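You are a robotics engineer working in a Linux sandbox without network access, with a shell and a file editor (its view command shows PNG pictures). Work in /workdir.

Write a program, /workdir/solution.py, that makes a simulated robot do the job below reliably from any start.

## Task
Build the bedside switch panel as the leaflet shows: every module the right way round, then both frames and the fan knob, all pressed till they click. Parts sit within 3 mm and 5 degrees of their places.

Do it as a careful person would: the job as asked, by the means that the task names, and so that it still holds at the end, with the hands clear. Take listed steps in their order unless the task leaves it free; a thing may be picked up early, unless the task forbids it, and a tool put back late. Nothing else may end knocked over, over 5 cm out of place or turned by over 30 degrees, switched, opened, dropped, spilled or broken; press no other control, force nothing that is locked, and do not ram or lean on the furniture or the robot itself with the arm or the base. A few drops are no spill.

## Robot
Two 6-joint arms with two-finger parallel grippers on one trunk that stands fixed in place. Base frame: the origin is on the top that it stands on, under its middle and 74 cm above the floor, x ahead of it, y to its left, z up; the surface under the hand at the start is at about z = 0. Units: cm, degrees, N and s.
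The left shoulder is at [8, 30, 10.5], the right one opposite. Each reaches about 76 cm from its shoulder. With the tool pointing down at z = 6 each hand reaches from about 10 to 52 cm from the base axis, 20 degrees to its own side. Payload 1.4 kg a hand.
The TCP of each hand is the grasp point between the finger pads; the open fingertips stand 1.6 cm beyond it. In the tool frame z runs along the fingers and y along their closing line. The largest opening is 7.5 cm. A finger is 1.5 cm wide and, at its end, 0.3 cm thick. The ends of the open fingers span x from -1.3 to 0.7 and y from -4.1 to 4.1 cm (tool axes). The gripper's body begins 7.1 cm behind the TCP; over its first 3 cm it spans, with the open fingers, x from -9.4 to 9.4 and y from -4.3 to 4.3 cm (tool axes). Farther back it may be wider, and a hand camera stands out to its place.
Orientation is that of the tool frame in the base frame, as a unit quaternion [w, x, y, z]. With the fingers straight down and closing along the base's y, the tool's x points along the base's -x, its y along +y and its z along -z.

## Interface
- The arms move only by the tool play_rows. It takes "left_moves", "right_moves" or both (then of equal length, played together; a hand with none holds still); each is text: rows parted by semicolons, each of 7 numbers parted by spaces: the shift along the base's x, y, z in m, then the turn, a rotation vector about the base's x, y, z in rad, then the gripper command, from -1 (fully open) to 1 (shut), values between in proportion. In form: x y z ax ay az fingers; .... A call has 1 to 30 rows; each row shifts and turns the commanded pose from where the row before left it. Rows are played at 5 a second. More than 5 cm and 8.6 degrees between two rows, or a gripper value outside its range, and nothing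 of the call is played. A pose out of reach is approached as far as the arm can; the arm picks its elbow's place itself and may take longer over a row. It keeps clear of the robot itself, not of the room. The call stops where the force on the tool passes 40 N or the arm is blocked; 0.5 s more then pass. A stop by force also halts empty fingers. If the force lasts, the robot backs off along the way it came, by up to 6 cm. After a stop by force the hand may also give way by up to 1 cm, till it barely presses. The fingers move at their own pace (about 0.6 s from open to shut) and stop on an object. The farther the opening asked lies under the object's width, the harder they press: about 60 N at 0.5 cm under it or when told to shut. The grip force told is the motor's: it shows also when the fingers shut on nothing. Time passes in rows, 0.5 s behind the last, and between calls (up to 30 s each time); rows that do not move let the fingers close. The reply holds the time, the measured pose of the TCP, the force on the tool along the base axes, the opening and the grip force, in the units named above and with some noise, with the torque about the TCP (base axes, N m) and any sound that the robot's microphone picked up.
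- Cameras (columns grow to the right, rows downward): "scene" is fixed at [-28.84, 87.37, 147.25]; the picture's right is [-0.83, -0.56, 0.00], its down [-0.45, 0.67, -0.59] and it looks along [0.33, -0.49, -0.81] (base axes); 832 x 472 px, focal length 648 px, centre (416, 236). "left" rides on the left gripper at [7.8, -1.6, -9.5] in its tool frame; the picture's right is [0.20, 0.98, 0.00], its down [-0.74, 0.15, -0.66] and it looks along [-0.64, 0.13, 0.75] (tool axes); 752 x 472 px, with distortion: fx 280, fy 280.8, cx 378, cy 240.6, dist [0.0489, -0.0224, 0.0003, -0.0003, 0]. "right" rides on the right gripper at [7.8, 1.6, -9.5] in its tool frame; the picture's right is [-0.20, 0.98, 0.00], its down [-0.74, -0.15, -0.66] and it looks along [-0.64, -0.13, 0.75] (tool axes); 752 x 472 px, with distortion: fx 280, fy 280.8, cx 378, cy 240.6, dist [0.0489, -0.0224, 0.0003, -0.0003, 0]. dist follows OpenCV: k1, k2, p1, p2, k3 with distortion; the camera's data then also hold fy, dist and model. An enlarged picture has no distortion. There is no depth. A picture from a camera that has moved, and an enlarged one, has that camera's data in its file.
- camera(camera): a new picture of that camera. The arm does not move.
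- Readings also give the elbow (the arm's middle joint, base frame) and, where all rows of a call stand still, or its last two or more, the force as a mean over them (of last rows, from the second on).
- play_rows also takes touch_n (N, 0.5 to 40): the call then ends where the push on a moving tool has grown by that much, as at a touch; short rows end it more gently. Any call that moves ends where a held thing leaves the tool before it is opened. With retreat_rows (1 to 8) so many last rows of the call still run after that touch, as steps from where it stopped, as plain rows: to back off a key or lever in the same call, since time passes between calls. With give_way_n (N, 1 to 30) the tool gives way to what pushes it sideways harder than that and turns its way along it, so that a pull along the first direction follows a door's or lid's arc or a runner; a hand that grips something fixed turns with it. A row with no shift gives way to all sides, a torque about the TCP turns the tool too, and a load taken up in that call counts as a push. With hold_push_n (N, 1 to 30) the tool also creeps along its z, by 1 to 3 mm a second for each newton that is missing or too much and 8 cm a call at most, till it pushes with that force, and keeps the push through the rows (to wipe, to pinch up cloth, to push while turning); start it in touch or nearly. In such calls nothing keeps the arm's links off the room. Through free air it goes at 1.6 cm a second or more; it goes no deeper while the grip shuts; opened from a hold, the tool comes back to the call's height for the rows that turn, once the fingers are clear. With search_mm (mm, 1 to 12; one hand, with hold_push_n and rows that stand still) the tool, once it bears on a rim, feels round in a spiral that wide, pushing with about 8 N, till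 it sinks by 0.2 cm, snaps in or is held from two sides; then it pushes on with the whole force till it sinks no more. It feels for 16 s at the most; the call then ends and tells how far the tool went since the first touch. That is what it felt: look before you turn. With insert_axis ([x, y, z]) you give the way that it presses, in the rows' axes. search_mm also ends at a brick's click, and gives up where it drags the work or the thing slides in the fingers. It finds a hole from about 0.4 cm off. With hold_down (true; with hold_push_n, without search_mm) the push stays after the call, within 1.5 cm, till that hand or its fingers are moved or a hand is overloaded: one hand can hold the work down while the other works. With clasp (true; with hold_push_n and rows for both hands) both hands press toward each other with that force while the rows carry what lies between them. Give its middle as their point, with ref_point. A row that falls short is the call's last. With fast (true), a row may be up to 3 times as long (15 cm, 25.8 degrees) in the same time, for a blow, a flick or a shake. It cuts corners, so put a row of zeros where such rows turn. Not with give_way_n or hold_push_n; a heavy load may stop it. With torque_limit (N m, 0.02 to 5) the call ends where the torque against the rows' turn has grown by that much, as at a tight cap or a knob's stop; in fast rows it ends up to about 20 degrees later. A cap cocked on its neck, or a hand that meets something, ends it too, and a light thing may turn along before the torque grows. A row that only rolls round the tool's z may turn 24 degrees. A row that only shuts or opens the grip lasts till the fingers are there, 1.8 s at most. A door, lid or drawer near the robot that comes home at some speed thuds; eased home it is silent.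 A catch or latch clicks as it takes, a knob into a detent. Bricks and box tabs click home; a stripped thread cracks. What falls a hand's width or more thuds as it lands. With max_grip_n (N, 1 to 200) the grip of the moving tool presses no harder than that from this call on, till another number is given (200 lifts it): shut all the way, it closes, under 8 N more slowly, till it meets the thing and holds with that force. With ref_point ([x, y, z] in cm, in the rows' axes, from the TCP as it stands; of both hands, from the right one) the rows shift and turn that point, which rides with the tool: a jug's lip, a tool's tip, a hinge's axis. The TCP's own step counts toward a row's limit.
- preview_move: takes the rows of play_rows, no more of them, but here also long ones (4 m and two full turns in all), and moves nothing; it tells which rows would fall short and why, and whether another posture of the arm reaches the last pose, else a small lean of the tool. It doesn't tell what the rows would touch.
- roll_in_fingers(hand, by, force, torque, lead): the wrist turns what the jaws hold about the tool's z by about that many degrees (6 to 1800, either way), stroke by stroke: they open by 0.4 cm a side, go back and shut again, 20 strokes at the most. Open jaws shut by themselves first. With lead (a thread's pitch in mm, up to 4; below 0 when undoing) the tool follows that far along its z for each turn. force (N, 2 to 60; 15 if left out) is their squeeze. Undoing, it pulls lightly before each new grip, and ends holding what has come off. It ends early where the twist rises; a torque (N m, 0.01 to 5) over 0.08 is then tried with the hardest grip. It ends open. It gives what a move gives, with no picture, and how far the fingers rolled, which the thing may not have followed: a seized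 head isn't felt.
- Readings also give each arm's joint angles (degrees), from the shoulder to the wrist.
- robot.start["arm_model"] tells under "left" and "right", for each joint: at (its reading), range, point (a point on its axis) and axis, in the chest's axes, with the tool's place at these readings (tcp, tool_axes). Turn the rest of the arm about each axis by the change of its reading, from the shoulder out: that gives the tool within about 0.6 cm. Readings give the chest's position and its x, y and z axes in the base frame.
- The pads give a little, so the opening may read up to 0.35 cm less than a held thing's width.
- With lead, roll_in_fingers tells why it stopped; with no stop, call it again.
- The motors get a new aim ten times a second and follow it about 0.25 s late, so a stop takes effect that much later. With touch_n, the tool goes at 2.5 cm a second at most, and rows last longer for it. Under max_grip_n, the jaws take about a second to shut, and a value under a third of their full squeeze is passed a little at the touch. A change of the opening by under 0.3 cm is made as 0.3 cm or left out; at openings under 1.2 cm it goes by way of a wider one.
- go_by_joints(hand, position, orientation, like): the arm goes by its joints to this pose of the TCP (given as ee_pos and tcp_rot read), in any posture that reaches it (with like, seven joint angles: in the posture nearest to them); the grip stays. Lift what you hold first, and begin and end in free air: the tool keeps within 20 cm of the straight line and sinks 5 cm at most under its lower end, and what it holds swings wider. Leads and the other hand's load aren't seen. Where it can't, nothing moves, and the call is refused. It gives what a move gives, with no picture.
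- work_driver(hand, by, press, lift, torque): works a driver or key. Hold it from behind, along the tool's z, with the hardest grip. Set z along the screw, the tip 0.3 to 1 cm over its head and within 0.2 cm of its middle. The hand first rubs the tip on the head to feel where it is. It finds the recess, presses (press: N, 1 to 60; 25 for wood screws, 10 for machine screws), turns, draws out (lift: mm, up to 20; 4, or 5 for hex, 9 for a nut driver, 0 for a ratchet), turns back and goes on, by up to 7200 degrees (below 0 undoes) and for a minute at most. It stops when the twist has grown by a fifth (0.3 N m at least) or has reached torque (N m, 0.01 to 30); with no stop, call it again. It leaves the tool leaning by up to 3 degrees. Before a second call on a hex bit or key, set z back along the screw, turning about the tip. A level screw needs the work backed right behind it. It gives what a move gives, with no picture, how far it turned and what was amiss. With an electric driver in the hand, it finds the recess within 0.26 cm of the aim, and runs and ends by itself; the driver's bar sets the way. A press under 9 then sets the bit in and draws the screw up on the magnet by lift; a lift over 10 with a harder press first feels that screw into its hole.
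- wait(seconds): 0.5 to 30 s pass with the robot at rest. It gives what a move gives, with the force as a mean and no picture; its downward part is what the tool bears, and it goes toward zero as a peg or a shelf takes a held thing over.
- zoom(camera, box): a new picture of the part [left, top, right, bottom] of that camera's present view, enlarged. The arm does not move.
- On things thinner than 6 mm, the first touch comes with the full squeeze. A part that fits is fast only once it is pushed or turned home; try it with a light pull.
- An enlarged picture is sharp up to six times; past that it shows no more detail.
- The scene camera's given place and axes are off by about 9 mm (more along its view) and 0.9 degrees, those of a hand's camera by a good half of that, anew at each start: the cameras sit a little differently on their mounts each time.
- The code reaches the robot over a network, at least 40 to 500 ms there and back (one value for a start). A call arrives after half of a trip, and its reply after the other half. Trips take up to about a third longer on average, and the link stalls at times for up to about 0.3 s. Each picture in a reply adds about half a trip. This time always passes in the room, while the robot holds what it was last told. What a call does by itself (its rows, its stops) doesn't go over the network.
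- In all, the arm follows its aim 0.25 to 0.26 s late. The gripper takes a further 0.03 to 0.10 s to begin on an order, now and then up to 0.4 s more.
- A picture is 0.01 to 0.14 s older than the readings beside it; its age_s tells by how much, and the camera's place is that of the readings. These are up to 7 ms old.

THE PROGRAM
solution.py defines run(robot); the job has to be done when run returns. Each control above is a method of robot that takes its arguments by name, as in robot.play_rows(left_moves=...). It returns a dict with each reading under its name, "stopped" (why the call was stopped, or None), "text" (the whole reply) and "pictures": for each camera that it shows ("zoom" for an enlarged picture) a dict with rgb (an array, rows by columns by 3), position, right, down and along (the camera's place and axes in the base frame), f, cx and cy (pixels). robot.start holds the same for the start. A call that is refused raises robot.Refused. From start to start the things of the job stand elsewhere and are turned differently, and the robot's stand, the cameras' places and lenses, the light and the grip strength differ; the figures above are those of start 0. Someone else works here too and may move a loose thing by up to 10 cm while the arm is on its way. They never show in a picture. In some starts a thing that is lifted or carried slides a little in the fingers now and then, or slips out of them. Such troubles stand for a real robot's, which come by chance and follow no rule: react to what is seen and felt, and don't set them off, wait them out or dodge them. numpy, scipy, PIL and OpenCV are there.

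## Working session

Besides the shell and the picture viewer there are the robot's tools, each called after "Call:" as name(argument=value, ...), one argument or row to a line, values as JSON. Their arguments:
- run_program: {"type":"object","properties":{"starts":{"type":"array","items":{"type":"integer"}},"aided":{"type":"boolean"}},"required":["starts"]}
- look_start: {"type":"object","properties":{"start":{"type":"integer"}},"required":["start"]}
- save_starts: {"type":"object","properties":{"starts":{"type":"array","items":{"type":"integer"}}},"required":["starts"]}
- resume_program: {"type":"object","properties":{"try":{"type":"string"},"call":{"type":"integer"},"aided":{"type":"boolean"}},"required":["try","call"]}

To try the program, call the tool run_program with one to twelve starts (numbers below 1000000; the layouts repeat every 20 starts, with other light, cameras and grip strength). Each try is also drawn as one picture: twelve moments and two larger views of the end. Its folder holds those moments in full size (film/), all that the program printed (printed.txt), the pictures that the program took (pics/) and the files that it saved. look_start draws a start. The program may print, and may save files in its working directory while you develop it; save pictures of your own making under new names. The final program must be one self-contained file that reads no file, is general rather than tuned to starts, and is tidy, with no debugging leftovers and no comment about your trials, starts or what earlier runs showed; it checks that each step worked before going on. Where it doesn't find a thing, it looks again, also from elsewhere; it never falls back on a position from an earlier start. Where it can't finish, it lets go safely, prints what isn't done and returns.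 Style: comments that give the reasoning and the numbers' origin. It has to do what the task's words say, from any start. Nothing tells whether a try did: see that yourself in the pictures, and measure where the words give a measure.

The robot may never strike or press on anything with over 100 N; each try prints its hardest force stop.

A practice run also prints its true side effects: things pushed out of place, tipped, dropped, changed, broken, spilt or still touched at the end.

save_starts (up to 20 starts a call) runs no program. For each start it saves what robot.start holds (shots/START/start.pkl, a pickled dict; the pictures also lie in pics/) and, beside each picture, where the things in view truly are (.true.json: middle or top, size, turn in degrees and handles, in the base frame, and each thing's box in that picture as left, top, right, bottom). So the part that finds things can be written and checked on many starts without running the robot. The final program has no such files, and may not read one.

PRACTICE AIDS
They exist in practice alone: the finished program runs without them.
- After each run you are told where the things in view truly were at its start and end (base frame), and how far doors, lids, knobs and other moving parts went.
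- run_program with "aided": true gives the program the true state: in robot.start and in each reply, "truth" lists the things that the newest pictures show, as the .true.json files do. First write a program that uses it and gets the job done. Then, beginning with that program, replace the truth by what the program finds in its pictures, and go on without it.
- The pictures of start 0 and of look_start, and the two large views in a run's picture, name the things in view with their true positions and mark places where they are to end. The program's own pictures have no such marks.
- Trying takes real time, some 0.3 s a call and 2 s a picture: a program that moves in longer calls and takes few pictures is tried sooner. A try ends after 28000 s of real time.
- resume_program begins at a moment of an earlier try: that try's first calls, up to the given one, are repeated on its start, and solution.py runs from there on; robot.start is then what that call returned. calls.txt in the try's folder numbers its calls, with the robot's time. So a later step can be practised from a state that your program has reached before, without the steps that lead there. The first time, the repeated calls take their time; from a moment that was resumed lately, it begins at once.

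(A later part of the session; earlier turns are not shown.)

```bash
cd /workdir && cat src/p8_job.py
```

```text
# ---------------------------------------------------------------- the job

# Where the left tool goes to look round (x, y, yaw, lean), about as high as its wrist lets it look down.
# Between them these views show every spot of its half of the table at least twice, and the panel thrice.
LOOKOUTS = [(30, 32, -60, 5), (34, 23, -45, 5), (34, 11, -45, 10), (30, 8, -105, 10), (26, 8, -90, 5),
            (18, 14, -15, 5), (22, 11, 15, 5), (28, 32, 45, 5), (28, 38, 60, 5)]
WAITING = (24, 35, 0, 5)

# Every part's seat on the panel, in the leaflet's order; a cap ends on the rim, a frame on the panel.
SEATS = [(kind, shift(u * PITCH, v * ROW, RIM + CAP_HEIGHT)) for kind, u, v, _ in SLOTS]
SEATS += [("frame", shift(0, v * ROW, FRAME_HEIGHT + 0.04)) for v in (1, -1)] + [("knob", shift(0, ROW, 3.1))]
ENTRY = {"frame": 1.4, "knob": 1.1}  # how high over its seat a part begins to go in; a module, by its body
PROUD = 0.6  # about how high over its seat a part stands before it is pressed
CLOSE_REACHES = (0.6, 0.4, 0.25, 0.15, 0.1)


def lookout(hand, x, y, yaw, lean):
    return tool_pose((x, y * SIDE[hand], 17), yaw * SIDE[hand], lean)


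def around(shape, T, margin):
    """Points that frame a shape with a margin, for an enlarged picture."""
    return (apply(T, shape.corners)[:, None] + margin * np.r_[np.eye(3)[:2], -np.eye(3)[:2]]).reshape(-1, 3)


class Job:
    def __init__(self, robot):
        self.link = Link(robot)
        self.arms = {hand: Arm(self.link, hand) for hand in SIDE}
        self.working = None  # the arm that is not waiting at its side
        self.panel, self.boards, self.parts, self.refuted = None, {}, [], []
        self.fitted, self.open_seats = [], list(SEATS)
        self.spots = set()  # where a part may have tumbled, on a grid of 5 cm

    # ------------------------------------------------------------ knowing where things are

    @property
    def bases(self):
        return [self.panel, *self.boards.values()]

    def others(self, part=None):
        """All things that stand on the table, but for one."""
        held = [arm.part for arm in self.arms.values()]
        return [thing for thing in self.bases + self.parts if thing is not part and thing not in held]

    def missing(self):
        needed, known = Counter(kind for kind, _ in self.open_seats), Counter(part.kind for part in self.parts)
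        return list((needed - known).elements())

    def first_survey(self):
        """Looks round with both hands, and calibrates them on what they see. Tells whether that worked."""
        views = []
        for hand, arm in self.arms.items():
            for place in LOOKOUTS:
                arm.play(arm.rows([inverse(hand, lookout(hand, *place))]))
                views.append(arm.look())
            arm.play(arm.rows([inverse(hand, lookout(hand, *WAITING))]))
        landmarks = calibrate({hand: arm.calibration for hand, arm in self.arms.items()}, views)
        if landmarks:
            self.panel, *boards = landmarks
            self.boards = dict(zip(SIDE, boards))
            self.add_parts(views, SIDE)
        return bool(landmarks)

    def survey(self, hands):
        """Looks round anew on the sides of these hands, as something is not where it was."""
        views = []
        for arm in sorted((self.arms[hand] for hand in hands), key=lambda arm: arm is not self.working):
            self.use(arm)
            if not arm.part:
                arm.set_opening(FULL_OPENING)
            ground = Ground(self.others())
            for place in LOOKOUTS:
                arm.travel(lookout(arm.hand, *place), ground)
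                views.append(arm.calibration.prepare(arm.look()))
        area = self.panel.T[:2, 3] - 15, self.panel.T[:2, 3] + 15
        yaws = heading(self.panel.T[:3, X]) + np.arange(-60, 61, 3.0)
        poses = search(PANEL, shift(z=PANEL_TOP), views, area, yaws, 0.25, 8) + [self.panel.T]
        found = best_fit(self.panel.shape, poses, near(views, self.panel.middle), [], (0.8, 0.5, 0.3, 0.2), (0.6, 0.1, 0.3, 2))
        if found.score > 0.35:
            self.panel.T = level(found.T, PANEL_TOP)
        self.boards.update({hand: find_board(views, hand, self.panel) for hand in hands})
        self.add_parts(views, hands)

    def add_parts(self, views, hands):
        """Puts what the views show of the hands' sides in the place of what was known of them."""
        held = [arm.part for arm in self.arms.values()]
        self.parts = [part for part in self.parts if part in held or all(part.middle[Y] * SIDE[hand] < -3 for hand in hands)]
        spots = np.array(sorted(self.spots), float)
        self.parts += find_parts(views, hands, self.missing(), self.others(), self.bases, self.refuted, spots)

    def suspect(self, point, reach):
        """Notes that a part may have tumbled within so many cm of a point."""
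        self.spots |= {(x, y, 0) for x in range(5, 50, 5) for y in range(-50, 51, 5)
                       if np.hypot(x - point[X], y - point[Y]) < reach}

    def survey_near(self, point):
        """A thing is moved by 10 cm at the most, so from further out it stays on its side."""
        self.suspect(point, 7)
        self.survey([hand for hand in SIDE if point[Y] * SIDE[hand] > -10])

    def find_again(self, part, view):
        """Fits a loose part in a close view. Tells whether it is still there."""
        others = self.others(part)
        # A single view tells little of the tilt, so that stays about as the survey found it.
        found, slack = Fit(part.T), slack_of(part.T, 0.4, 0.35, 0.7, 3)
        across = np.linalg.svd([part.middle - view.T[:3, 3]])[2][1:]  # two directions at right angles to the sight
        for offset in itertools.product((0, 0.6, -0.6), repeat=2):
            if found.score < 0.72:  # the right fit scores 0.7 to 0.9; one that locks on a rocker's outline, 0.6
                tried = fit(part.shape, shift(*offset @ across) @ part.T, [view], others, CLOSE_REACHES, slack)
                found = max(found, tried, key=lambda option: option.evidence)
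        there = Thing(part.shape, found.T)
        self.note("again", view, part.kind, found, part.T)
        if found.score < 0.45 or found.count < 20 or colour_misfits(there, [part.kind], [view], others)[0] > 7:
            self.refuted.append(part)
            return False
        part.T = found.T
        read_mark(part, [view], others)
        return True

    def find_in_hand(self, arm, view):
        """Measures how the part sits in the fingers. Their pads leave it free to slide and tip in their plane."""
        def tried(x, z, lean, slide, tip):
            hold = shift(x, 0, TIP + z) @ spin(Y, lean) @ shift(z=-TIP) @ arm.hold
            axes = np.kron(np.eye(2), hold[:3, :3])
            slack = axes.T @ np.diag(np.square([slide, 0.1, slide, 0.4, tip, 0.4])) @ axes
            return fit(arm.part.shape, arm.T @ hold, [view], [], CLOSE_REACHES, slack)

        options = [(0, tried(0, 0, 0, 0.25, 0.6))]
        # A dark foot before a dark slot may pass for a tipped one, so a slip has to fit clearly better.
        if options[0][1].score < 0.8:
            options += [(3, tried(x, z, 0, 0.3, 1.5)) for x, z in ((0.6, 0), (-0.6, 0), (0, 0.6), (0, -0.6))]
            options += [(6, tried(0, 0, lean, 0.4, 4)) for lean in (0, -10, 10)]
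        _, found = max(options, key=lambda option: option[1].evidence - option[0])
        self.note("hand", view, arm.part.kind, found, arm.T @ arm.hold)
        if found.score > 0.42:
            arm.hold = inv(arm.T) @ found.T
        arm.part.T = arm.T @ arm.hold

    def find_panel_again(self, view, hiding):
        """The panel's pose as this view has it, or None if it is not where it was."""
        def tried(step):
            T = self.panel.T @ shift(step * PITCH)
            return fit(self.panel.shape, T, [view], [hiding], CLOSE_REACHES, slack_of(T, 0.4, 0.25, 0.5, 1))

        # Moved by just a pitch it would still fit in part, so these places are tried too.
        found, *shifted = map(tried, (0, -1, 1))
        self.note("panel", view, "panel", found, self.panel.T, [round(other.score, 2) for other in shifted])
        if found.score < 0.5 or found.count < 30 or found.score < max(other.score for other in shifted) - 0.03:
            return None
        self.panel.T = level(found.T, PANEL_TOP)
        return found.T

    def note(self, *args):
        pass

    # ------------------------------------------------------------ handling a part

    def use(self, arm):
        """Only one arm works at a time; the other one waits at its side."""
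        if self.working not in (None, arm):
            self.working.travel(lookout(self.working.hand, *WAITING), Ground(self.others()))
        self.working = arm

    def let_go(self, arm):
        if arm.part:
            arm.part.T = arm.T @ arm.hold
        arm.part = None
        arm.set_opening(max(arm.opening, arm.width) + PLAY)
        arm.rise(HOVER, pause=3)

    def lost(self, arm):
        """Tells whether the part has left the fingers, and then looks for it."""
        if arm.holds:
            return False
        part = arm.part
        self.parts.remove(part)
        self.let_go(arm)
        self.survey_near(part.middle)
        return True

    def take(self, part, step):
        """Takes a part up. Tells whether the hand holds it; if not, what is known has been renewed."""
        arm, planned = step.arm, part.T
        self.use(arm)
        arm.set_opening(step.width + PLAY)
        if not arm.travel(shift(z=HOVER) @ part.T @ step.grasp, Ground(self.others())):
            return False
        if not self.find_again(part, arm.look_at(around(part.shape, part.T, 2.0))):
            self.survey_near(part.middle)
            return False
        distance, angle = apart(planned, part.T)
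        if distance > 1.0 or angle > 8:  # moved, or the other way round: that needs a new plan
            return False
        goal = part.T @ step.grasp
        arm.play(arm.line(shift(z=HOVER - 1) @ goal))
        if arm.lower(goal, 0.3) < 0.45:
            # The closing pads centre the part and square it; the rest of the tool's error stays in the hold.
            arm.part, arm.width, arm.source = part, step.width, part.T
            arm.hold = inv(step.grasp @ nudge(gap(goal, arm.T) * [1, 0, 1, 0, 1, 0]))
            arm.set_opening(0)
            arm.play(arm.still(2))
            if arm.holds:
                arm.rise(HOVER)
                return not self.lost(arm)
        arm.width = step.width
        arm.bar(goal)
        self.let_go(arm)
        self.survey_near(part.middle)
        return False

    def put_down(self, arm, place):
        """Puts the part down on a free place. Tells whether the hand is empty now."""
        part, goal = arm.part, place @ inv(arm.hold)
        arrived = arm.travel(shift(z=HOVER) @ goal, Ground(self.others()))
        if self.lost(arm):
            return True
        if not arrived:
            return False
        self.find_in_hand(arm, arm.look_at(around(part.shape, arm.T @ arm.hold, 2.0)))
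        goal = place @ inv(arm.hold)
        # Aimed 0.6 cm too deep, so that it surely stands; something is in the way if it stops 0.8 cm too high.
        if arm.lower(shift(z=-0.6) @ goal, 0.85) < 1.4:
            self.let_go(arm)
            part.T = shift(z=place[Z, 3] - part.T[Z, 3]) @ part.T
            return True
        arm.bar(goal)
        arm.rise(HOVER - 1)
        self.survey_near(place[:3, 3])
        return self.lost(arm)

    def put_aside(self, arm):
        """Empties the hand, on any free place that it reaches, or else where it took the part."""
        for _ in range(3):
            arm.part.T = arm.T @ arm.hold
            grasps = Grasps([(inv(arm.hold), arm.width, 0, False)])
            step = plan_aside([arm], Ground(self.others()), arm.part, grasps, True, self.panel.middle)
            if self.put_down(arm, step.place if step else arm.source):
                return
        arm.lower(shift(z=-20) @ arm.T, 0)
        self.let_go(arm)

    def put_in(self, arm, seat):
        """Stands the part in its seat on the panel. Tells whether it did; the hand ends empty."""
        part = arm.part
        for attempt in range(7):
            arrived = arm.travel(shift(z=HOVER) @ self.panel.T @ seat @ inv(arm.hold), Ground(self.others()))
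            if self.lost(arm):
                return False
            view = arm.look_at(np.r_[around(part.shape, arm.T @ arm.hold, 1), around(part.shape, self.panel.T @ seat, 4)])
            self.find_in_hand(arm, view)
            read_mark(part, [view], [])
            if not arrived or apart(part.T, self.panel.T @ seat)[1] > 30:
                break
            panel = self.find_panel_again(view, part)
            if panel is None:
                self.survey([arm.hand])
                continue
            if leeway(arm.calibration.joints(panel @ seat @ inv(arm.hold))) < 0:
                break
            # Each new attempt aims a little elsewhere, in a sunflower's pattern, lest the same error recur.
            beside = shift(*0.07 * np.sqrt(attempt) * spin(Z, 137.5 * attempt)[:3, X])
            if self.guide_in(arm, beside @ panel @ seat, panel[:3, X] * self.free_side(seat)):
                self.let_go(arm)
                return True
            arm.rise((panel @ seat)[Z, 3] + HOVER - (arm.T @ arm.hold)[Z, 3])
        if not self.lost(arm):
            self.put_aside(arm)
        return False

    def free_side(self, seat):
        """Which way along the row a module has no neighbour yet, if it has one on the other side."""
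        ways = [(seat - other)[:3, 3] for _, other in self.fitted]
        return sum(np.sign(x) for x, y, z in ways if abs(x) < 1.6 * PITCH and np.hypot(y, z) < 0.1)

    def guide_in(self, arm, place, aside):
        """Lowers the part to its place. Tells whether it went in."""
        entry = ENTRY.get(arm.part.kind, MODULE_HEIGHT - CAP_HEIGHT)
        goal = place @ inv(arm.hold)
        # The joints trail their aims by a millimetre or two. Coming down in stages, each stage makes good
        # what the last one fell short by.
        for over in (1.0, 0.7, 0.5, 0.4, 0.3):
            arm.play(arm.line(shift(z=entry + over) @ goal))
            self.note("off", gap(place, arm.T @ arm.hold))
            if over < 1 and np.hypot(*gap(place, arm.T @ arm.hold)[:2]) < 0.06:
                break
        entered = arm.enter(goal, entry, aside)
        self.note("off", gap(place, arm.T @ arm.hold))
        return entered

    def press_home(self, shape, seat):
        """Presses on a part that stands in its seat, with the hand that does so most upright."""
        pokes, arms = pokes_of(shape), list(self.arms.values())
        ground, place = Ground(self.others()), self.panel.T @ seat @ shift(z=PROUD)
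        part = Thing(shape, place)
        costs = [grasp_costs(arm, ground, place[None], pokes, 3.0)[0] + 0.7 * (arm is not self.working)
                 + apart(arm.T, place @ pokes.poses)[1] / 300 for arm in arms]
        if not np.isfinite(costs).any():
            return
        which, best = divmod(np.argmin(costs), len(pokes.poses))
        arm, poke = arms[which], pokes.poses[best]
        self.use(arm)
        arm.set_opening(pokes.width[best])
        if not arm.travel(shift(z=3) @ place @ poke, Ground(self.others() + [part])):
            return
        panel = self.find_panel_again(arm.look_at(around(shape, place, 5)), part)
        if panel is None:
            self.survey([arm.hand])
            return
        arm.play(arm.line(shift(z=1.8) @ panel @ seat @ poke))
        arm.press(panel @ seat @ poke)
        self.note("pressed", gap(panel @ seat, arm.T @ inv(poke)), arm, poke)
        arm.rise(HOVER)

    def secure(self, shape, seat):
        """Presses a part till it clicks, and after it any other whose latch may have let go, nearest first.

        Pressed while still in the fingers, a part would be levered or lifted out of its latch again.
        """
        others = sorted(self.fitted, key=lambda other: apart(other[1], seat)[0]) if self.link.pops else []
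        for shape, seat in [(shape, seat)] * 3 + others:
            if self.link.snaps - self.link.pops <= len(self.fitted):
                self.press_home(shape, seat)

    # ------------------------------------------------------------ the leaflet's steps

    def next_step(self, kind, seat):
        """The part of this kind that is easiest to bring to the seat, and the first step for it."""
        arms = list(self.arms.values())
        turns = (0,) if KINDS[kind].marks else KINDS[kind].turns
        goals = self.panel.T @ seat @ spin(Z, np.array(turns, float))
        parts = [part for part in self.parts if part.kind == kind]
        if kind == "frame":  # the left board's frame is the one that latches on the far row, which comes first
            parts = [] if kind in self.missing() else [max(parts, key=lambda part: part.middle[Y])]
        parts = [part for part in parts if part.middle[Z] > PANEL_TOP] or parts  # one on the panel is in the way
        for all_ways, tight in ((False, False), (True, False), (True, True)):
            steps = [(part, plan(arms, Ground(self.others(part)), part, goals, all_ways, tight)) for part in parts]
            steps = [(part, step) for part, step in steps if step]
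            if steps:
                return min(steps, key=lambda option: option[1].cost)
            # Where no finger gets round a part just because of its neighbours, the nearest makes way.
            pairs = [(np.linalg.norm(part.middle - other.middle) - other.shape.radius, part, other)
                     for part in parts if all_ways and plan(arms, Ground(self.bases), part, goals, all_ways, tight)
                     for other in self.parts if other is not part]
            for distance, part, other in sorted(pairs, key=lambda pair: pair[0]):
                ground = Ground(self.others(other))
                step = plan_aside(arms, ground, other, grasps_of(other.shape, True), False, part.middle)
                if step and distance < 6:
                    return other, step
        return None, None

    def bring(self, kind, seat):
        """Stands a part of this kind in its seat. Gives that part, or None."""
        reaches = [0, 15, 0, 70]  # how far round the panel each further search looks for a part that tumbled
        for _ in range(24):
            # A part that is lost may lie on the seat, so it is searched for before another one is brought.
            part, step = (None, None) if kind in self.missing() and len(reaches) > 2 else self.next_step(kind, seat)
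            self.note("step", kind, part, step)
            if step is None:
                if not reaches:
                    break
                self.suspect(self.panel.middle, reaches.pop(0))
                self.survey(SIDE)
                for arm in self.arms.values():
                    arm.barred = []
            elif self.take(part, step):
                if step.last:
                    if self.put_in(step.arm, inv(self.panel.T) @ step.place):
                        return part
                elif not self.put_down(step.arm, step.place):
                    self.put_aside(step.arm)
        return None

    def install(self):
        """Fits the next part of the leaflet. Tells whether it clicked in."""
        (kind, seat), snaps = self.open_seats[0], self.link.snaps
        self.spots = set()
        for arm in self.arms.values():
            arm.barred = []
        for _ in range(4):
            part = self.bring(kind, seat)
            if part is None:
                break
            self.parts.remove(part)
            self.open_seats.pop(0)
            self.secure(part.shape, seat)
            if self.link.snaps > snaps:
                self.fitted.append((part.shape, seat))
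                self.panel.shape = panel_shape(self.fitted)
                return True
            # It is taken out and put in anew.
            self.open_seats.insert(0, (kind, seat))
            self.parts.append(Thing(part.shape, self.panel.T @ seat @ shift(z=PROUD), kind))
        return False

    def build(self):
        if not any(self.first_survey() for _ in range(3)):
            return
        if self.missing():  # what isn't found isn't kept clear of either
            self.survey(SIDE)
        while self.open_seats and self.install():
            pass

    def clear_hands(self):
        if self.working:
            if self.working.part:
                self.put_aside(self.working)
            self.use(None)


def run(robot):
    job = Job(robot)
    try:
        job.build()
    except robot.Refused as refusal:
        print("A call was refused:", refusal)
    job.clear_hands()
    if job.open_seats:
        print("Not fitted:", ", ".join(kind for kind, _ in job.open_seats))
    elif job.link.snaps - job.link.pops < len(SEATS):
        print("All parts are in their places, but a latch was heard to let go and did not take again.")
    else:
        print("All modules, both frames and the knob clicked in.")
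```

```bash
cd /workdir && cat dev/hooks.py | head -70; cat dev/rec.py; for s in 4 6 8 10 11 14 16 18 0 1 9 12; do echo "== $s: $(tail -n 1 runs/019_start$s/dev.txt | cut -c1-200)"; done; ls -la --time-style=full-iso runs/019_start4 | head
```

```text
def _note(self, what, *a):
    R = self.link.robot
    if what in ("again", "hand", "panel"):
        view, kind, found, before, *more = a
        print("  #%d %s %.2f %d" % (R.n, what, found.score, found.count), gap(before, found.T), *[np.array(m) for m in more])
        LOG[-1].setdefault("things", []).append((kind, found.T)); LOG[-1]["view"] = view.T
        LOG[-1].setdefault("before", []).append(before); LOG[-1]["fitted"] = len(self.fitted)
    elif what == "off":
        print("  off", a[0])
    elif what == "pressed":
        print("  pressed #%d" % R.n, a[0][:3], a[1].hand[0], "lean %.0f" % np.degrees(np.arccos(-a[2][2, 2]) * np.sign(-a[2][2, 0])), "F", np.array(a[1].reading("wrist_force")), "snaps", self.link.snaps, self.link.pops)
    elif what == "step":
        kind, part, step = a
        ln = lambda T: round(np.degrees(np.arctan2(-T[2, 0], -T[2, 2])))
        if step is None: print("STEP", kind, "none"); return
        print("STEP #%d t%.0f" % (R.n, self.link.reading["time"]), kind, "(%s)" % part.kind, step.arm.hand, "IN" if step.last else "via", ln(part.T @ step.grasp), ln(step.place @ step.grasp), "w%.1f" % step.width, "sure" if part.sure else "?", part.middle, step.place[:3, 3], "c%.1f" % step.cost, flush=True)
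        STATES[R.n] = dump_state(self)
Job.note = _note
STATES = {}
def dump_state(job):
    return dict(cal={h: (a.calibration.start, a.calibration.told_seat, a.calibration.finger_seat, a.calibration.errors.copy(), (a.calibration.white, a.calibration.blur), a.grip, a.width) for h, a in job.arms.items()},
                working=job.working and job.working.hand, panel=job.panel.T, boards={h: b.T for h, b in job.boards.items()},
                parts=[(p.kind, p.T, p.sure) for p in job.parts], done=len(job.fitted))
def load_state(job, S):
    for h, a in job.arms.items():
        start, told, seat, errors, white, a.grip, a.width = S["cal"][h]
        c = a.calibration = Calibration(h, start, told); c.finger_seat, (c.white, c.blur) = seat, white; c.set_errors(errors)
    job.working = job.arms.get(S["working"])
    job.fitted = [(KINDS[k].shape, s) for k, s in SEATS[:S["done"]]]; job.open_seats = SEATS[S["done"]:]
    job.panel = Thing(panel_shape(job.fitted), S["panel"], "panel"); job.boards = {h: Thing(BOARD, T, "board") for h, T in S["boards"].items()}
    job.parts = []
    for k, T, sure in S["parts"]:
        p = Thing(KINDS[k].shape, T, k); p.sure = sure; job.parts.append(p)
_add = Job.add_parts
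def _add_parts(self, views, hands):
    t0 = time.process_time(); _add(self, views, hands)
    print("SURVEY #%d" % self.link.robot.n, list(hands), len(self.spots), "%.0fs" % (time.process_time() - t0), "panel", self.panel.T[:2, 3], round(heading(self.panel.T[:3, 0]), 1), "missing", self.missing())
    print("   ", " ".join("%s%.2f(%.0f,%.0f,t%.0f)" % (p.kind[:2], getattr(p, "merit", 0), *p.middle[:2], np.degrees(np.arccos(min(1, p.T[2, 2])))) for p in self.parts))
    pics = [e for e in LOG if e["name"] == "camera" and e["kw"]["camera"] != "scene"][-len(views):]
    for e, v in zip(pics, views): e["view"] = v.T; e["tag"] = "survey"; e["things"] = [(p.kind, p.T) for p in self.parts] + [("panel", self.panel.T)]; e["fitted"] = len(self.fitted)
Job.add_parts = _add_parts
_cal = calibrate
def calibrate(c, v):
    r = _cal(c, v)
    m, ag = getattr(calibrate, "info", ([], []))
    print("CALIB", r is not None, len(m), [ag.count(h) for h in SIDE], np.sort(m)[::-1][:4])
    return r
_run = run
def run(robot):
    R = Rec(robot)
    try:
        _run(R)
    except Exception:
        traceback.print_exc(file=_out); _print("CRASH")
    print("CPU %.0f real %.0f" % (time.process_time(), time.time() - T0))
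    pickle.dump(dict(log=LOG, start=R.start, states=STATES), open("log.pkl", "wb"))


# ---- dev only
import pickle, time, traceback, os
np.set_printoptions(precision=2, suppress=True, linewidth=200)
LOG = []; T0 = time.time(); LIMIT = 80 * 60
_out = open("dev.txt", "w", buffering=1); _print = print
def print(*a, **k): _print(*a, file=_out)
def _light(r):
    r = {k: v for k, v in r.items() if k != "text" or "heard" in r}
    if r.get("pictures"): r["pictures"] = {c: {k: v for k, v in p.items() if k != "rgb"} for c, p in r["pictures"].items()}
    return r
class Rec:
    def __init__(self, robot):
        self._r, self.start, self.n, self.truth, self.tag = robot, robot.start, 0, robot.start.get("truth"), ""
        self.Refused = robot.Refused
        self.last = robot.start
        self.loud = False
    def __getattr__(self, name):
        f = getattr(self._r, name)
        def call(**kw):
            if time.time() - T0 > LIMIT: raise TimeoutError('dev limit')
            r = f(**kw); self.n += 1
            if r.get("truth"): self.truth = r["truth"]
            if "left_ee_pos" in r: self.last = r
            opts = " ".join("%s=%s" % (k[:5], v if not k.endswith("moves") else v.count(";") + 1) for k, v in kw.items() if k != "insert_axis")
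            LOG.append(dict(n=self.n, name=name, kw=kw, tag=self.tag, reply=_light(r), read=_light(self.last)))
            if name not in ("camera", "zoom"):
                h = "left" if "left_moves" in kw or kw.get("hand") == "left" else "right"
                extra = {k: v for k, v in r.items() if k not in self.start and k not in ("text", "stopped", "truth") and not k.startswith(("stop", "left joints", "right joints", "left_mean", "right_mean"))}
                if self.loud or r["stopped"] or extra:
                    print("    #%d t%.0f" % (self.n, r["time"]), opts, "p", r[h + "_ee_pos"], "F", r[h + "_wrist_force"], "w", r[h + "_grip_width"], r[h + "_grip_force"], (r["stopped"] or "").replace("stopped in ", "").replace(" hand", "")[:60], " ".join("%s: %s" % (k[-20:], str(v)[:70]) for k, v in extra.items()))
            return r
        return call
== 4: CPU 65 real 2382
== 6: CPU 59 real 2632
== 8: CPU 82 real 2597
== 10: CPU 67 real 2360
== 11: CPU 49 real 2653
== 14: CPU 106 real 2367
== 16: CPU 42 real 2069
== 18: CPU 87 real 2784
== 0: CPU 89 real 2580
== 1: CPU 91 real 2157
== 9: CPU 75 real 2302
== 12: CPU 98 real 3074
total 6340
drwxr-xr-x  4 agent agent    4096 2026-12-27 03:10:12.346860290 +0000 .
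drwxr-xr-x 75 agent agent    4096 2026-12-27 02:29:04.430770090 +0000 ..
-rw-r--r--  1 agent agent    8934 1970-01-01 00:00:00.000000000 +0000 calls.txt
-rw-r--r--  1 agent agent   13654 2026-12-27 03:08:47.102857174 +0000 dev.txt
drwxr-xr-x  2 agent agent    4096 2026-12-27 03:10:12.306860289 +0000 film
-rw-r--r--  1 agent agent 1315064 1970-01-01 00:00:00.000000000 +0000 film.png
-rw-r--r--  1 agent agent 5020268 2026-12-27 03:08:47.126857175 +0000 log.pkl
drwxr-xr-x  2 agent agent    4096 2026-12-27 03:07:38.537485684 +0000 pics
-rw-r--r--  1 agent agent       0 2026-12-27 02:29:04.816675543 +0000 printed.txt
```

```bash
cd /workdir && cat src/p6_motion.py
```

```text
# ---------------------------------------------------------------- keeping clear of things

def hand_points(opening):
    """Points on the hand in the tool's axes: those near the fingertips, and the rest.

    The outline is measured in pictures that one hand took of the other.
    """
    def slices(depths, count):
        outer = np.interp(depths, FINGER_OUTLINE[:4, Z], FINGER_OUTLINE[:4, Y])
        rear = np.interp(depths, (-5.3, -4.3, -2.6, TIP), (-9.5, -6.5, -4.6, -0.6))
        points = [(x, y, z) for z, thick, back in zip(depths, outer, rear)
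                  for x in np.linspace(back, 0.6, count) for y in (0, thick)]
        return np.concatenate(both_fingers(np.array(points), opening))

    across = np.linspace(-4.3, 4.3, 7)
    rail = [(x, y, -6.3) for x in np.linspace(-9.6, 0.7, 6) for y in across] + [(-9.6, y, -8.8) for y in across]
    motor = [(x, 0, z) for x in (-7.2, -1.6) for z in (-11, -13.5, -16)]
    camera = [(x, y, z) for x, z in ((8.9, -9.3), (10.2, -10.9), (8.2, -12.6)) for y in (-2.9, -1.6, -0.3)]
    return slices([TIP, 0.9, 0.2, -0.5, -1.2, -1.9], 3), np.r_[slices([-3.0, -4.3, -5.3], 5), rail, motor], np.array(camera)


def room_from_robot(hand, q):
    """How far the hand stays out of the zones that the robot keeps it from, at joint angles as read.

    The zones are capsules (two ends and a radius) fitted to what preview_move refuses, with a cm to spare.
    """
    shoulder, elbow, pitch, roll, tool = (T.astype(np.float32) for T in links(hand, q))
    body = np.concatenate(both_fingers(np.array([(0, 0, TIP), (-4.6, 0.6, -2.6), (-9.6, 1.3, -6.3), (-4.5, 1.3, -6.3),
                                                 (0.7, 1.3, -6.3), (-9.6, -2.0, -7.5)]), 6.0))
    camera = hand_points(0)[2][1::3] * [1, SIDE[hand], 1]
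    points = np.concatenate([apply(tool, np.r_[body, camera].astype(np.float32)),
                             np.stack([pitch, roll], -3)[..., :3, 3]], -2)
    slim = np.r_[np.zeros(len(body)), np.full(len(camera), 2.4), 0, 0]
    capsules = [(shoulder[..., None, :3, 3], elbow[..., None, :3, 3], 7.6), ((-3.6, 0, 0), (-3.6, 0, 60), 11.5)]
    capsules += [((6, y, 0), (6, y, 10.5), 8.0) for y in (30, -30)] + [((6, y - 7, 0), (6, y + 7, 0), 8.0) for y in (30, -30)]
    room = np.inf
    for a, b, radius in capsules:
        offset, axis = points - np.float32(a), np.float32(b) - np.float32(a)
        along = np.clip((offset * axis).sum(-1) / (axis ** 2).sum(-1), 0, 1)[..., None]
        room = np.minimum(room, (np.linalg.norm(offset - along * axis, axis=-1) + slim).min(-1) - radius)
    return room


class Ground:
    """How high everything on the table stands, as maps that are grown by three margins."""

    CELL, CORNER, SIZE = 0.2, np.array([-15.0, -66.0]), (450, 660)
    # Beside and above things: for the fingertips, which go by a close look; for the rest of the hand;
    # and for the wrist and forearm, which are taken as points on their axes.
    MARGINS = ((0.2, 0.1), (0.6, 0.5), (4.6, 4.6))

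    def __init__(self, things):
        x, y = np.indices(self.SIZE) * self.CELL + self.CORNER[:, None, None]
        heights = np.zeros(self.SIZE, np.float32)
        # The robot's own mast and arm bases, as the scene camera shows them.
        heights[(abs(x - 6) < 4) & (abs(abs(y) - 30) < 10.5)] = 1
        heights[np.hypot(x - 6, abs(y) - 30) < 6] = 13
        heights[np.hypot(x + 3.6, y) < 7] = 60
        boards = [thing.middle for thing in things if thing.shape is BOARD]
        # The leaflet leans away at 54 degrees; a wall runs along the boards' right.
        heights = np.maximum(heights, 1.4 * (x - leaflet_foot(things)), dtype=np.float32)
        heights[y < min((middle[Y] for middle in boards), default=-15.0) - 36] = 60
        for thing in things:
            for corners in apply(thing.T, thing.shape.corners).reshape(-1, 8, 3):
                cover = np.zeros(self.SIZE, np.uint8)
                cv2.fillConvexPoly(cover, cv2.convexHull(np.stack(self.cells(corners)[::-1], 1)), 1)
                heights[cover > 0] = np.maximum(heights[cover > 0], corners[:, Z].max())
        self.heights = heights
        self.maps = [cv2.dilate(heights, cv2.getStructuringElement(cv2.MORPH_ELLIPSE, (2 * round(beside / self.CELL) + 1,) * 2))
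                     + above for beside, above in self.MARGINS]

    def cells(self, points):
        return tuple(np.clip((points[..., k] - self.CORNER[k]) / self.CELL + 0.5, 0, self.SIZE[k] - 1).astype(np.int32)
                     for k in (X, Y))

    def room(self, points, margin):
        """How far the lowest of the points stays over the map, for each set of points."""
        return (points[..., Z] - self.maps[margin][self.cells(points)]).min(-1)

    def room_for_hand(self, hand, T, opening):
        tips, body, camera = hand_points(opening)
        body = np.r_[body, camera * [1, SIDE[hand], 1]]
        _, elbow, pitch, roll, _ = (link[..., :3, 3] for link in links(hand, inverse(hand, T)))
        arm = np.stack([elbow, (elbow + pitch) / 2, pitch, (pitch + roll) / 2, roll], -2)
        T = T.astype(np.float32)
        tips, body = apply(T, tips.astype(np.float32)), apply(T, body.astype(np.float32))
        across = (body[..., Y] * SIDE[hand]).min(-1) + 25  # beyond that the other arm waits
        return np.min([self.room(tips, 0), self.room(body, 1), self.room(arm, 2), across], axis=0)


# ---------------------------------------------------------------- moving an arm

class Link:
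    """The robot, its latest readings, and how often a latch was heard to take (snap) and to let go (pop)."""

    def __init__(self, robot):
        self.robot, self.reading, self.snaps, self.pops = robot, robot.start, 0, 0

    def call(self, control, **arguments):
        reply = getattr(self.robot, control)(**arguments)
        heard = str(reply.get("heard"))
        self.snaps += heard.count("snap")
        self.pops += heard.count("pop")
        return reply

    def play(self, hand, rows, **options):
        """Plays rows in as many calls as they take. Tells why it was stopped, if it was."""
        for first in range(0, len(rows), 30):
            text = "; ".join(" ".join(f"{value:.5f}" for value in row) for row in rows[first:first + 30])
            self.reading = self.call("play_rows", **{hand + "_moves": text}, **options)
            if self.reading["stopped"]:
                break
        return self.reading["stopped"]


class Arm:
    """One arm, moved in true poses of its tool."""

    TOUCH = 10  # N; the joints' friction alone changes the force read by up to about 8

    def __init__(self, link, hand):
        self.link, self.hand = link, hand
        self.grip, self.barred = -1.0, []
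        self.aim = None  # the joints' aim while the tool bears on something
        # What it holds, that part's pose from the tool, its width, and where it was taken from.
        self.part, self.hold, self.width, self.source = None, None, None, None
        told = View(link.reading["pictures"][hand], hand, FULL_OPENING).told
        self.calibration = Calibration(hand, self.read, inv(self.read) @ told)

    def reading(self, name):
        return self.link.reading[f"{self.hand}_{name}"]

    @property
    def read(self):
        w, *xyz = self.reading("tcp_rot")
        return pose(Rotation.from_quat([*xyz, w]).as_matrix(), self.reading("ee_pos"))

    @property
    def T(self):
        return self.calibration.true(self.read)

    @property
    def opening(self):
        return self.reading("grip_width")

    @property
    def holds(self):
        """Whether the fingers are as far apart as the part is wide; the pads give up to 0.35 cm."""
        return self.part is not None and -0.45 < self.opening - self.width < 0.3

    def set_opening(self, opening):
        """From the next rows on; 0 shuts the fingers with their whole force."""
        self.grip = 1 - 2 * min(opening, FULL_OPENING) / FULL_OPENING

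    def rows(self, stops, step=4.5):
        """Rows that lead by the joints through the stops (joint angles).

        In free air they count from the reading, so what the arm trails by stays as it is.
        """
        stops = np.array([inverse(self.hand, self.read) if self.aim is None else self.aim, *stops])
        fine = np.concatenate([np.linspace(a, b, int(4 * abs(b - a).max()) + 2) for a, b in zip(stops, stops[1:])])
        distance, angle = apart(forward(self.hand, fine[:-1]), forward(self.hand, fine[1:]))
        progress = np.r_[0, np.cumsum(np.maximum(distance / step, angle / 8.0))]  # under 8.6 degrees a row
        marks = np.linspace(0, progress[-1], int(progress[-1]) + 2)
        poses = forward(self.hand, np.stack([np.interp(marks, progress, joint) for joint in fine.T], -1))
        turns = Rotation.from_matrix(poses[1:, :3, :3] @ np.swapaxes(poses[:-1, :3, :3], 1, 2)).as_rotvec()
        return [[*(way / 100), *turn, self.grip] for way, turn in zip(np.diff(poses[:, :3, 3], axis=0), turns)]

    def still(self, count):
        return [[0.0] * 6 + [self.grip]] * count

    def play(self, rows, **options):
        self.aim = None
        return self.link.play(self.hand, rows, **options)

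    def line(self, *goals, step=2.5):
        """Rows for straight lines through true poses."""
        stops = []
        for A, B in zip((self.T, *goals), goals):
            way = gap(A, B)
            stops += [A @ nudge(way * part) for part in np.linspace(0, 1, int(np.linalg.norm(way[:3])) + 2)[1:]]
        return self.rows(np.clip(self.calibration.joints(np.array(stops)), LOWEST, HIGHEST), step)

    def route(self, goal, ground):
        """Stops that lead to a true pose, the shoulder or the elbow lifting the hand over things on its way."""
        ends = self.calibration.joints(np.array([self.T, goal]))
        opening = max(self.opening, FULL_OPENING * (1 - self.grip) / 2)
        lifts = [(0, 0), (3, 0), (6, 0), (0, 8), (10, 0), (16, 0), (0, 18), (14, 14)]
        best = np.inf, None
        for pair in sorted(itertools.product(lifts, repeat=2), key=np.sum):
            lifted = np.clip(ends - np.pad(pair, ((0, 0), (1, 3))), LOWEST, HIGHEST)
            q = np.r_[np.linspace(*lifted, 30), np.linspace(ends, lifted, 4)[1:3].reshape(-1, 6)]
            T = self.calibration.true(forward(self.hand, q))
            room = np.minimum(ground.room_for_hand(self.hand, T, opening), room_from_robot(self.hand, q) + 0.5)
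            if self.part:
                room = np.minimum(room, ground.room(apply(T @ self.hold, self.part.shape.points), 1))
            lack = np.square(np.maximum(0.5 - room, 0)).sum()  # the arm cuts corners by about 0.5 cm
            best = min(best, (lack, [*lifted, ends[1]]), key=lambda option: option[0])
            if lack == 0:
                break
        return np.clip(best[1], LOWEST, HIGHEST)

    def travel(self, goal, ground):
        """Goes to a true pose. Tells whether it got there."""
        for _ in range(2):
            before = inverse(self.hand, self.read)
            stops = self.route(goal, ground)
            if self.play(self.rows(stops)):
                # It goes back a little of the way that it came, so as not to start from against something.
                here = inverse(self.hand, self.read)
                back = (before if abs(here - before).max() < abs(stops[0] - before).max() + 1 else stops[0]) - here
                self.play(self.rows([here + back * min(1, 12 / (abs(back).max() + 1e-6))]))
                break
            distance, angle = apart(self.read, forward(self.hand, stops[-1]))
            if distance < 0.8 and angle < 4:
                return True
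        if self.holds or not self.part:  # a part that slips out stops the call too
            self.bar(goal)
        return False

    def bar(self, T):
        """Notes a true pose that did not work out, so that the next plan tries another."""
        self.barred.append(self.calibration.rough_joints(T))

    def rise(self, height, pause=0):
        """Goes straight up, after some rows for the fingers. An aim that lay too deep takes a second go."""
        goal = shift(z=height) @ self.T
        self.play(self.still(pause) + self.line(goal))
        for _ in range(2):
            if goal[Z, 3] - self.T[Z, 3] > 0.6:
                self.play(self.line(goal))

    def lower(self, goal, within):
        """Feels its way down till it is that near a true pose, and rests without pressing. Gives the height left."""
        beyond = 0.0
        for _ in range(4):
            before = self.T[Z, 3]
            stopped = self.play(self.line(goal, step=0.5), touch_n=self.TOUCH)
            left = self.T[Z, 3] - goal[Z, 3]
            beyond = 0.0 if stopped else beyond + left
            # Friction may pass for a touch or hold the arm back; what halts it twice at one height is real.
            if left < within or before - self.T[Z, 3] < 0.15:
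                break
        if min(left, beyond) > 0.4:  # it bears on something, too lightly for a stop
            self.play([[0, 0, (beyond - 0.2) / 100, 0, 0, 0, self.grip]])
        return left

    def downward(self):
        """Straight down, in the axes that the robot takes for true."""
        return self.read[:3, :3] @ self.T[:3, :3].T @ -UP

    def bear(self, goal, force=0.0):
        """Aims at a true pose where it may meet something, to press down on it with that force.

        The joints are springs, so a force is set by how far each joint's aim lies off. Aimed like that the
        tool stays straight; simply aimed deeper it would tip and slide.
        """
        q = self.calibration.joints(goal)
        q += give(self.hand, q, force * self.downward())
        if not self.play(self.rows([q], 0.6)):  # a stop eases off by itself
            self.aim = q

    def enter(self, goal, entry, aside):
        """Brings the part down from just over its entry. Tells whether it went in; it stops short of its latch."""
        def height():
            return self.T[Z, 3] - goal[Z, 3]

        self.bear(shift(z=entry - 1.1) @ goal)
        if height() > entry - 0.45 and self.holds:  # on the rim: the robot feels round for the hole
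            self.play(self.still(5), hold_push_n=10, search_mm=4, insert_axis=self.downward().tolist())
        if height() > entry - 0.45 or not self.holds:
            return False
        # Caps stand closer together than their bodies fit the slots, so a cap keeps to the free side.
        # A module's clips take up to 6 N to pass the rim; its latch begins 0.7 cm over the seat.
        for bias, force in ((0.15, 0), (0.15, 3), (0.35, 5)):
            if height() > 0.9:
                self.bear(shift(*(bias * aside + 0.35 * UP)) @ goal, force)
        return height() < 0.66 * entry and self.holds  # a third of the way in, it stays upright by itself

    def press(self, goal):
        """Presses on a part's top ever harder till a latch takes; they do at 9 to 24 N."""
        snaps = self.link.snaps
        for force in (0, 15, 23, 31):
            self.bear(goal, force)
            if self.link.snaps > snaps or self.aim is None or self.T[Z, 3] < goal[Z, 3] - 0.8:
                break

    def look(self):
        """The whole picture of the hand's camera, as it comes."""
        return View(self.link.call("camera", camera=self.hand)["pictures"][self.hand], self.hand, self.opening)

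    def look_at(self, points):
        """A calibrated picture, enlarged as far as keeps the points in it."""
        wide = View(self.link.robot.start["pictures"][self.hand], self.hand, self.opening)
        wide.T = self.T @ self.calibration.seat
        pixels, full = wide.project(points), np.array(wide.rgb.shape[1::-1])
        low, high = np.clip([pixels.min(0), pixels.max(0)], 0, full)
        size = full * np.clip(((high - low) / full).max(), 0.3, 1.0)
        corner = np.clip((low + high - size) / 2, 0, full - size)
        frame = [int(value) for value in (*corner, *(corner + size))]
        picture = self.link.call("zoom", camera=self.hand, box=frame)["pictures"]["zoom"]
        return self.calibration.prepare(View(picture, self.hand, self.opening))
```

```bash
cd /workdir && export OMP_NUM_THREADS=1 && for s in 4 6 8 10 11 14 16 18 0 1 9 12; do f=runs/019_start$s/dev.txt; echo "== $s steps $(grep -c '^STEP' $f) surveys $(grep -c '^SURVEY' $f) snaps $(grep -c snap $f) pops $(grep -c 'pop' $f) : $(grep -E 'clicked|Not fitted|latch' $f | tail -1)"; grep -E '^SURVEY' $f | tail -n +2 | cut -c1-140; grep -E "pop|thud|left the|force on|blocked" $f | cut -c1-220; done
```

```text
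== 4 steps 21 surveys 1 snaps 25 pops 0 : All modules, both frames and the knob clicked in.
    #144 t237 right=5 p [37.91, 5.46, 8.11] F [0.0, 0.2, 0.2] w 0.0 0.0 row 3 (right): the force on the tool passed its limit at 40  heard: snap
    #313 t495 left_=11 touch=10 p [19.45, 3.59, 4.78] F [-0.7, 0.6, 0.3] w 4.4 58.8 row 11 (left): the force on the tool changed by as much as w 
    #314 t497 left_=3 touch=10 p [19.5, 3.57, 4.78] F [-0.1, -0.7, 0.7] w 4.4 58.7 row 3 (left): the force on the tool changed by as much as wa 
== 6 steps 21 surveys 1 snaps 25 pops 0 : All modules, both frames and the knob clicked in.
== 8 steps 23 surveys 3 snaps 26 pops 0 : All modules, both frames and the knob clicked in.
SURVEY #58 ['right'] 6 10s panel [29.25 -0.47] -92.9 missing []
SURVEY #356 ['left'] 6 3s panel [29.18 -0.44] -92.4 missing []
    #304 t514 left_=10 touch=10 p [16.21, 11.67, 4.12] F [-1.1, -0.8, -0.1] w 4.4 49.6 row 10 (left): the force on the tool changed by as much as w 
    #305 t516 left_=3 touch=10 p [16.31, 11.79, 4.11] F [0.9, 1.0, -0.1] w 4.4 49.9 row 3 (left): the force on the tool changed by as much as wa 
    #337 t568 left_=2 p [32.69, 26.16, 8.63] F [-0.4, 0.2, -1.4] w 0.33 0.0 row 2 (left): the held thing left the tool; the commanded po 
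    #366 t612 left_=10 touch=10 p [15.55, 4.55, 4.74] F [0.3, 0.6, 0.4] w 4.4 50.2 row 10 (left): the force on the tool changed by as much as w 
== 10 steps 22 surveys 1 snaps 26 pops 0 : All modules, both frames and the knob clicked in.
    #267 t457 left_=10 touch=10 p [16.44, 6.46, 4.33] F [0.3, 0.0, 0.2] w 4.38 54.2 row 10 (left): the force on the tool changed by as much as w 
== 11 steps 20 surveys 1 snaps 26 pops 0 : All modules, both frames and the knob clicked in.
== 14 steps 21 surveys 1 snaps 26 pops 0 : All modules, both frames and the knob clicked in.
    #149 t242 left_=11 touch=10 p [23.74, 18.6, 3.53] F [0.2, 0.7, 0.3] w 4.4 60.0 row 11 (left): the force on the tool changed by as much as w 
    #150 t243 left_=3 touch=10 p [23.68, 18.69, 3.49] F [0.0, 0.4, 0.1] w 4.4 60.2 row 3 (left): the force on the tool changed by as much as wa 
    #160 t263 left_=10 touch=10 p [23.54, 19.36, 5.34] F [-0.1, 0.4, 1.1] w 4.35 59.6 row 10 (left): the force on the tool changed by as much as w 
    #254 t412 left_=11 touch=10 p [23.83, 20.63, 5.12] F [0.6, -1.1, -0.3] w 4.38 59.9 row 11 (left): the force on the tool changed by as much as w 
== 16 steps 17 surveys 1 snaps 26 pops 0 : All modules, both frames and the knob clicked in.
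== 18 steps 27 surveys 2 snaps 26 pops 0 : All modules, both frames and the knob clicked in.
SURVEY #167 ['left'] 7 7s panel [33.32  3.29] -89.0 missing []
== 0 steps 29 surveys 2 snaps 25 pops 0 : All modules, both frames and the knob clicked in.
SURVEY #466 ['right'] 7 1s panel [32.94  4.63] -93.5 missing []
== 1 steps 23 surveys 1 snaps 26 pops 0 : All modules, both frames and the knob clicked in.
    #138 t234 left_=11 touch=10 p [12.79, 13.77, 2.25] F [0.8, -0.7, 0.0] w 4.41 49.6 row 11 (left): the force on the tool changed by as much as w 
== 9 steps 26 surveys 1 snaps 26 pops 0 : All modules, both frames and the knob clicked in.
== 12 steps 27 surveys 2 snaps 25 pops 0 : All modules, both frames and the knob clicked in.
SURVEY #82 ['left'] 7 10s panel [36.03 -1.09] -81.4 missing []
    #299 t564 right=11 touch=10 p [25.14, -22.88, 2.86] F [-0.8, 0.0, 0.7] w 4.4 58.2 row 11 (right): the force on the tool changed by as much as  
    #344 t648 left_=11 touch=10 p [24.06, 31.13, 2.66] F [1.4, -0.1, 0.0] w 4.4 58.3 row 11 (left): the force on the tool changed by as much as w 
```

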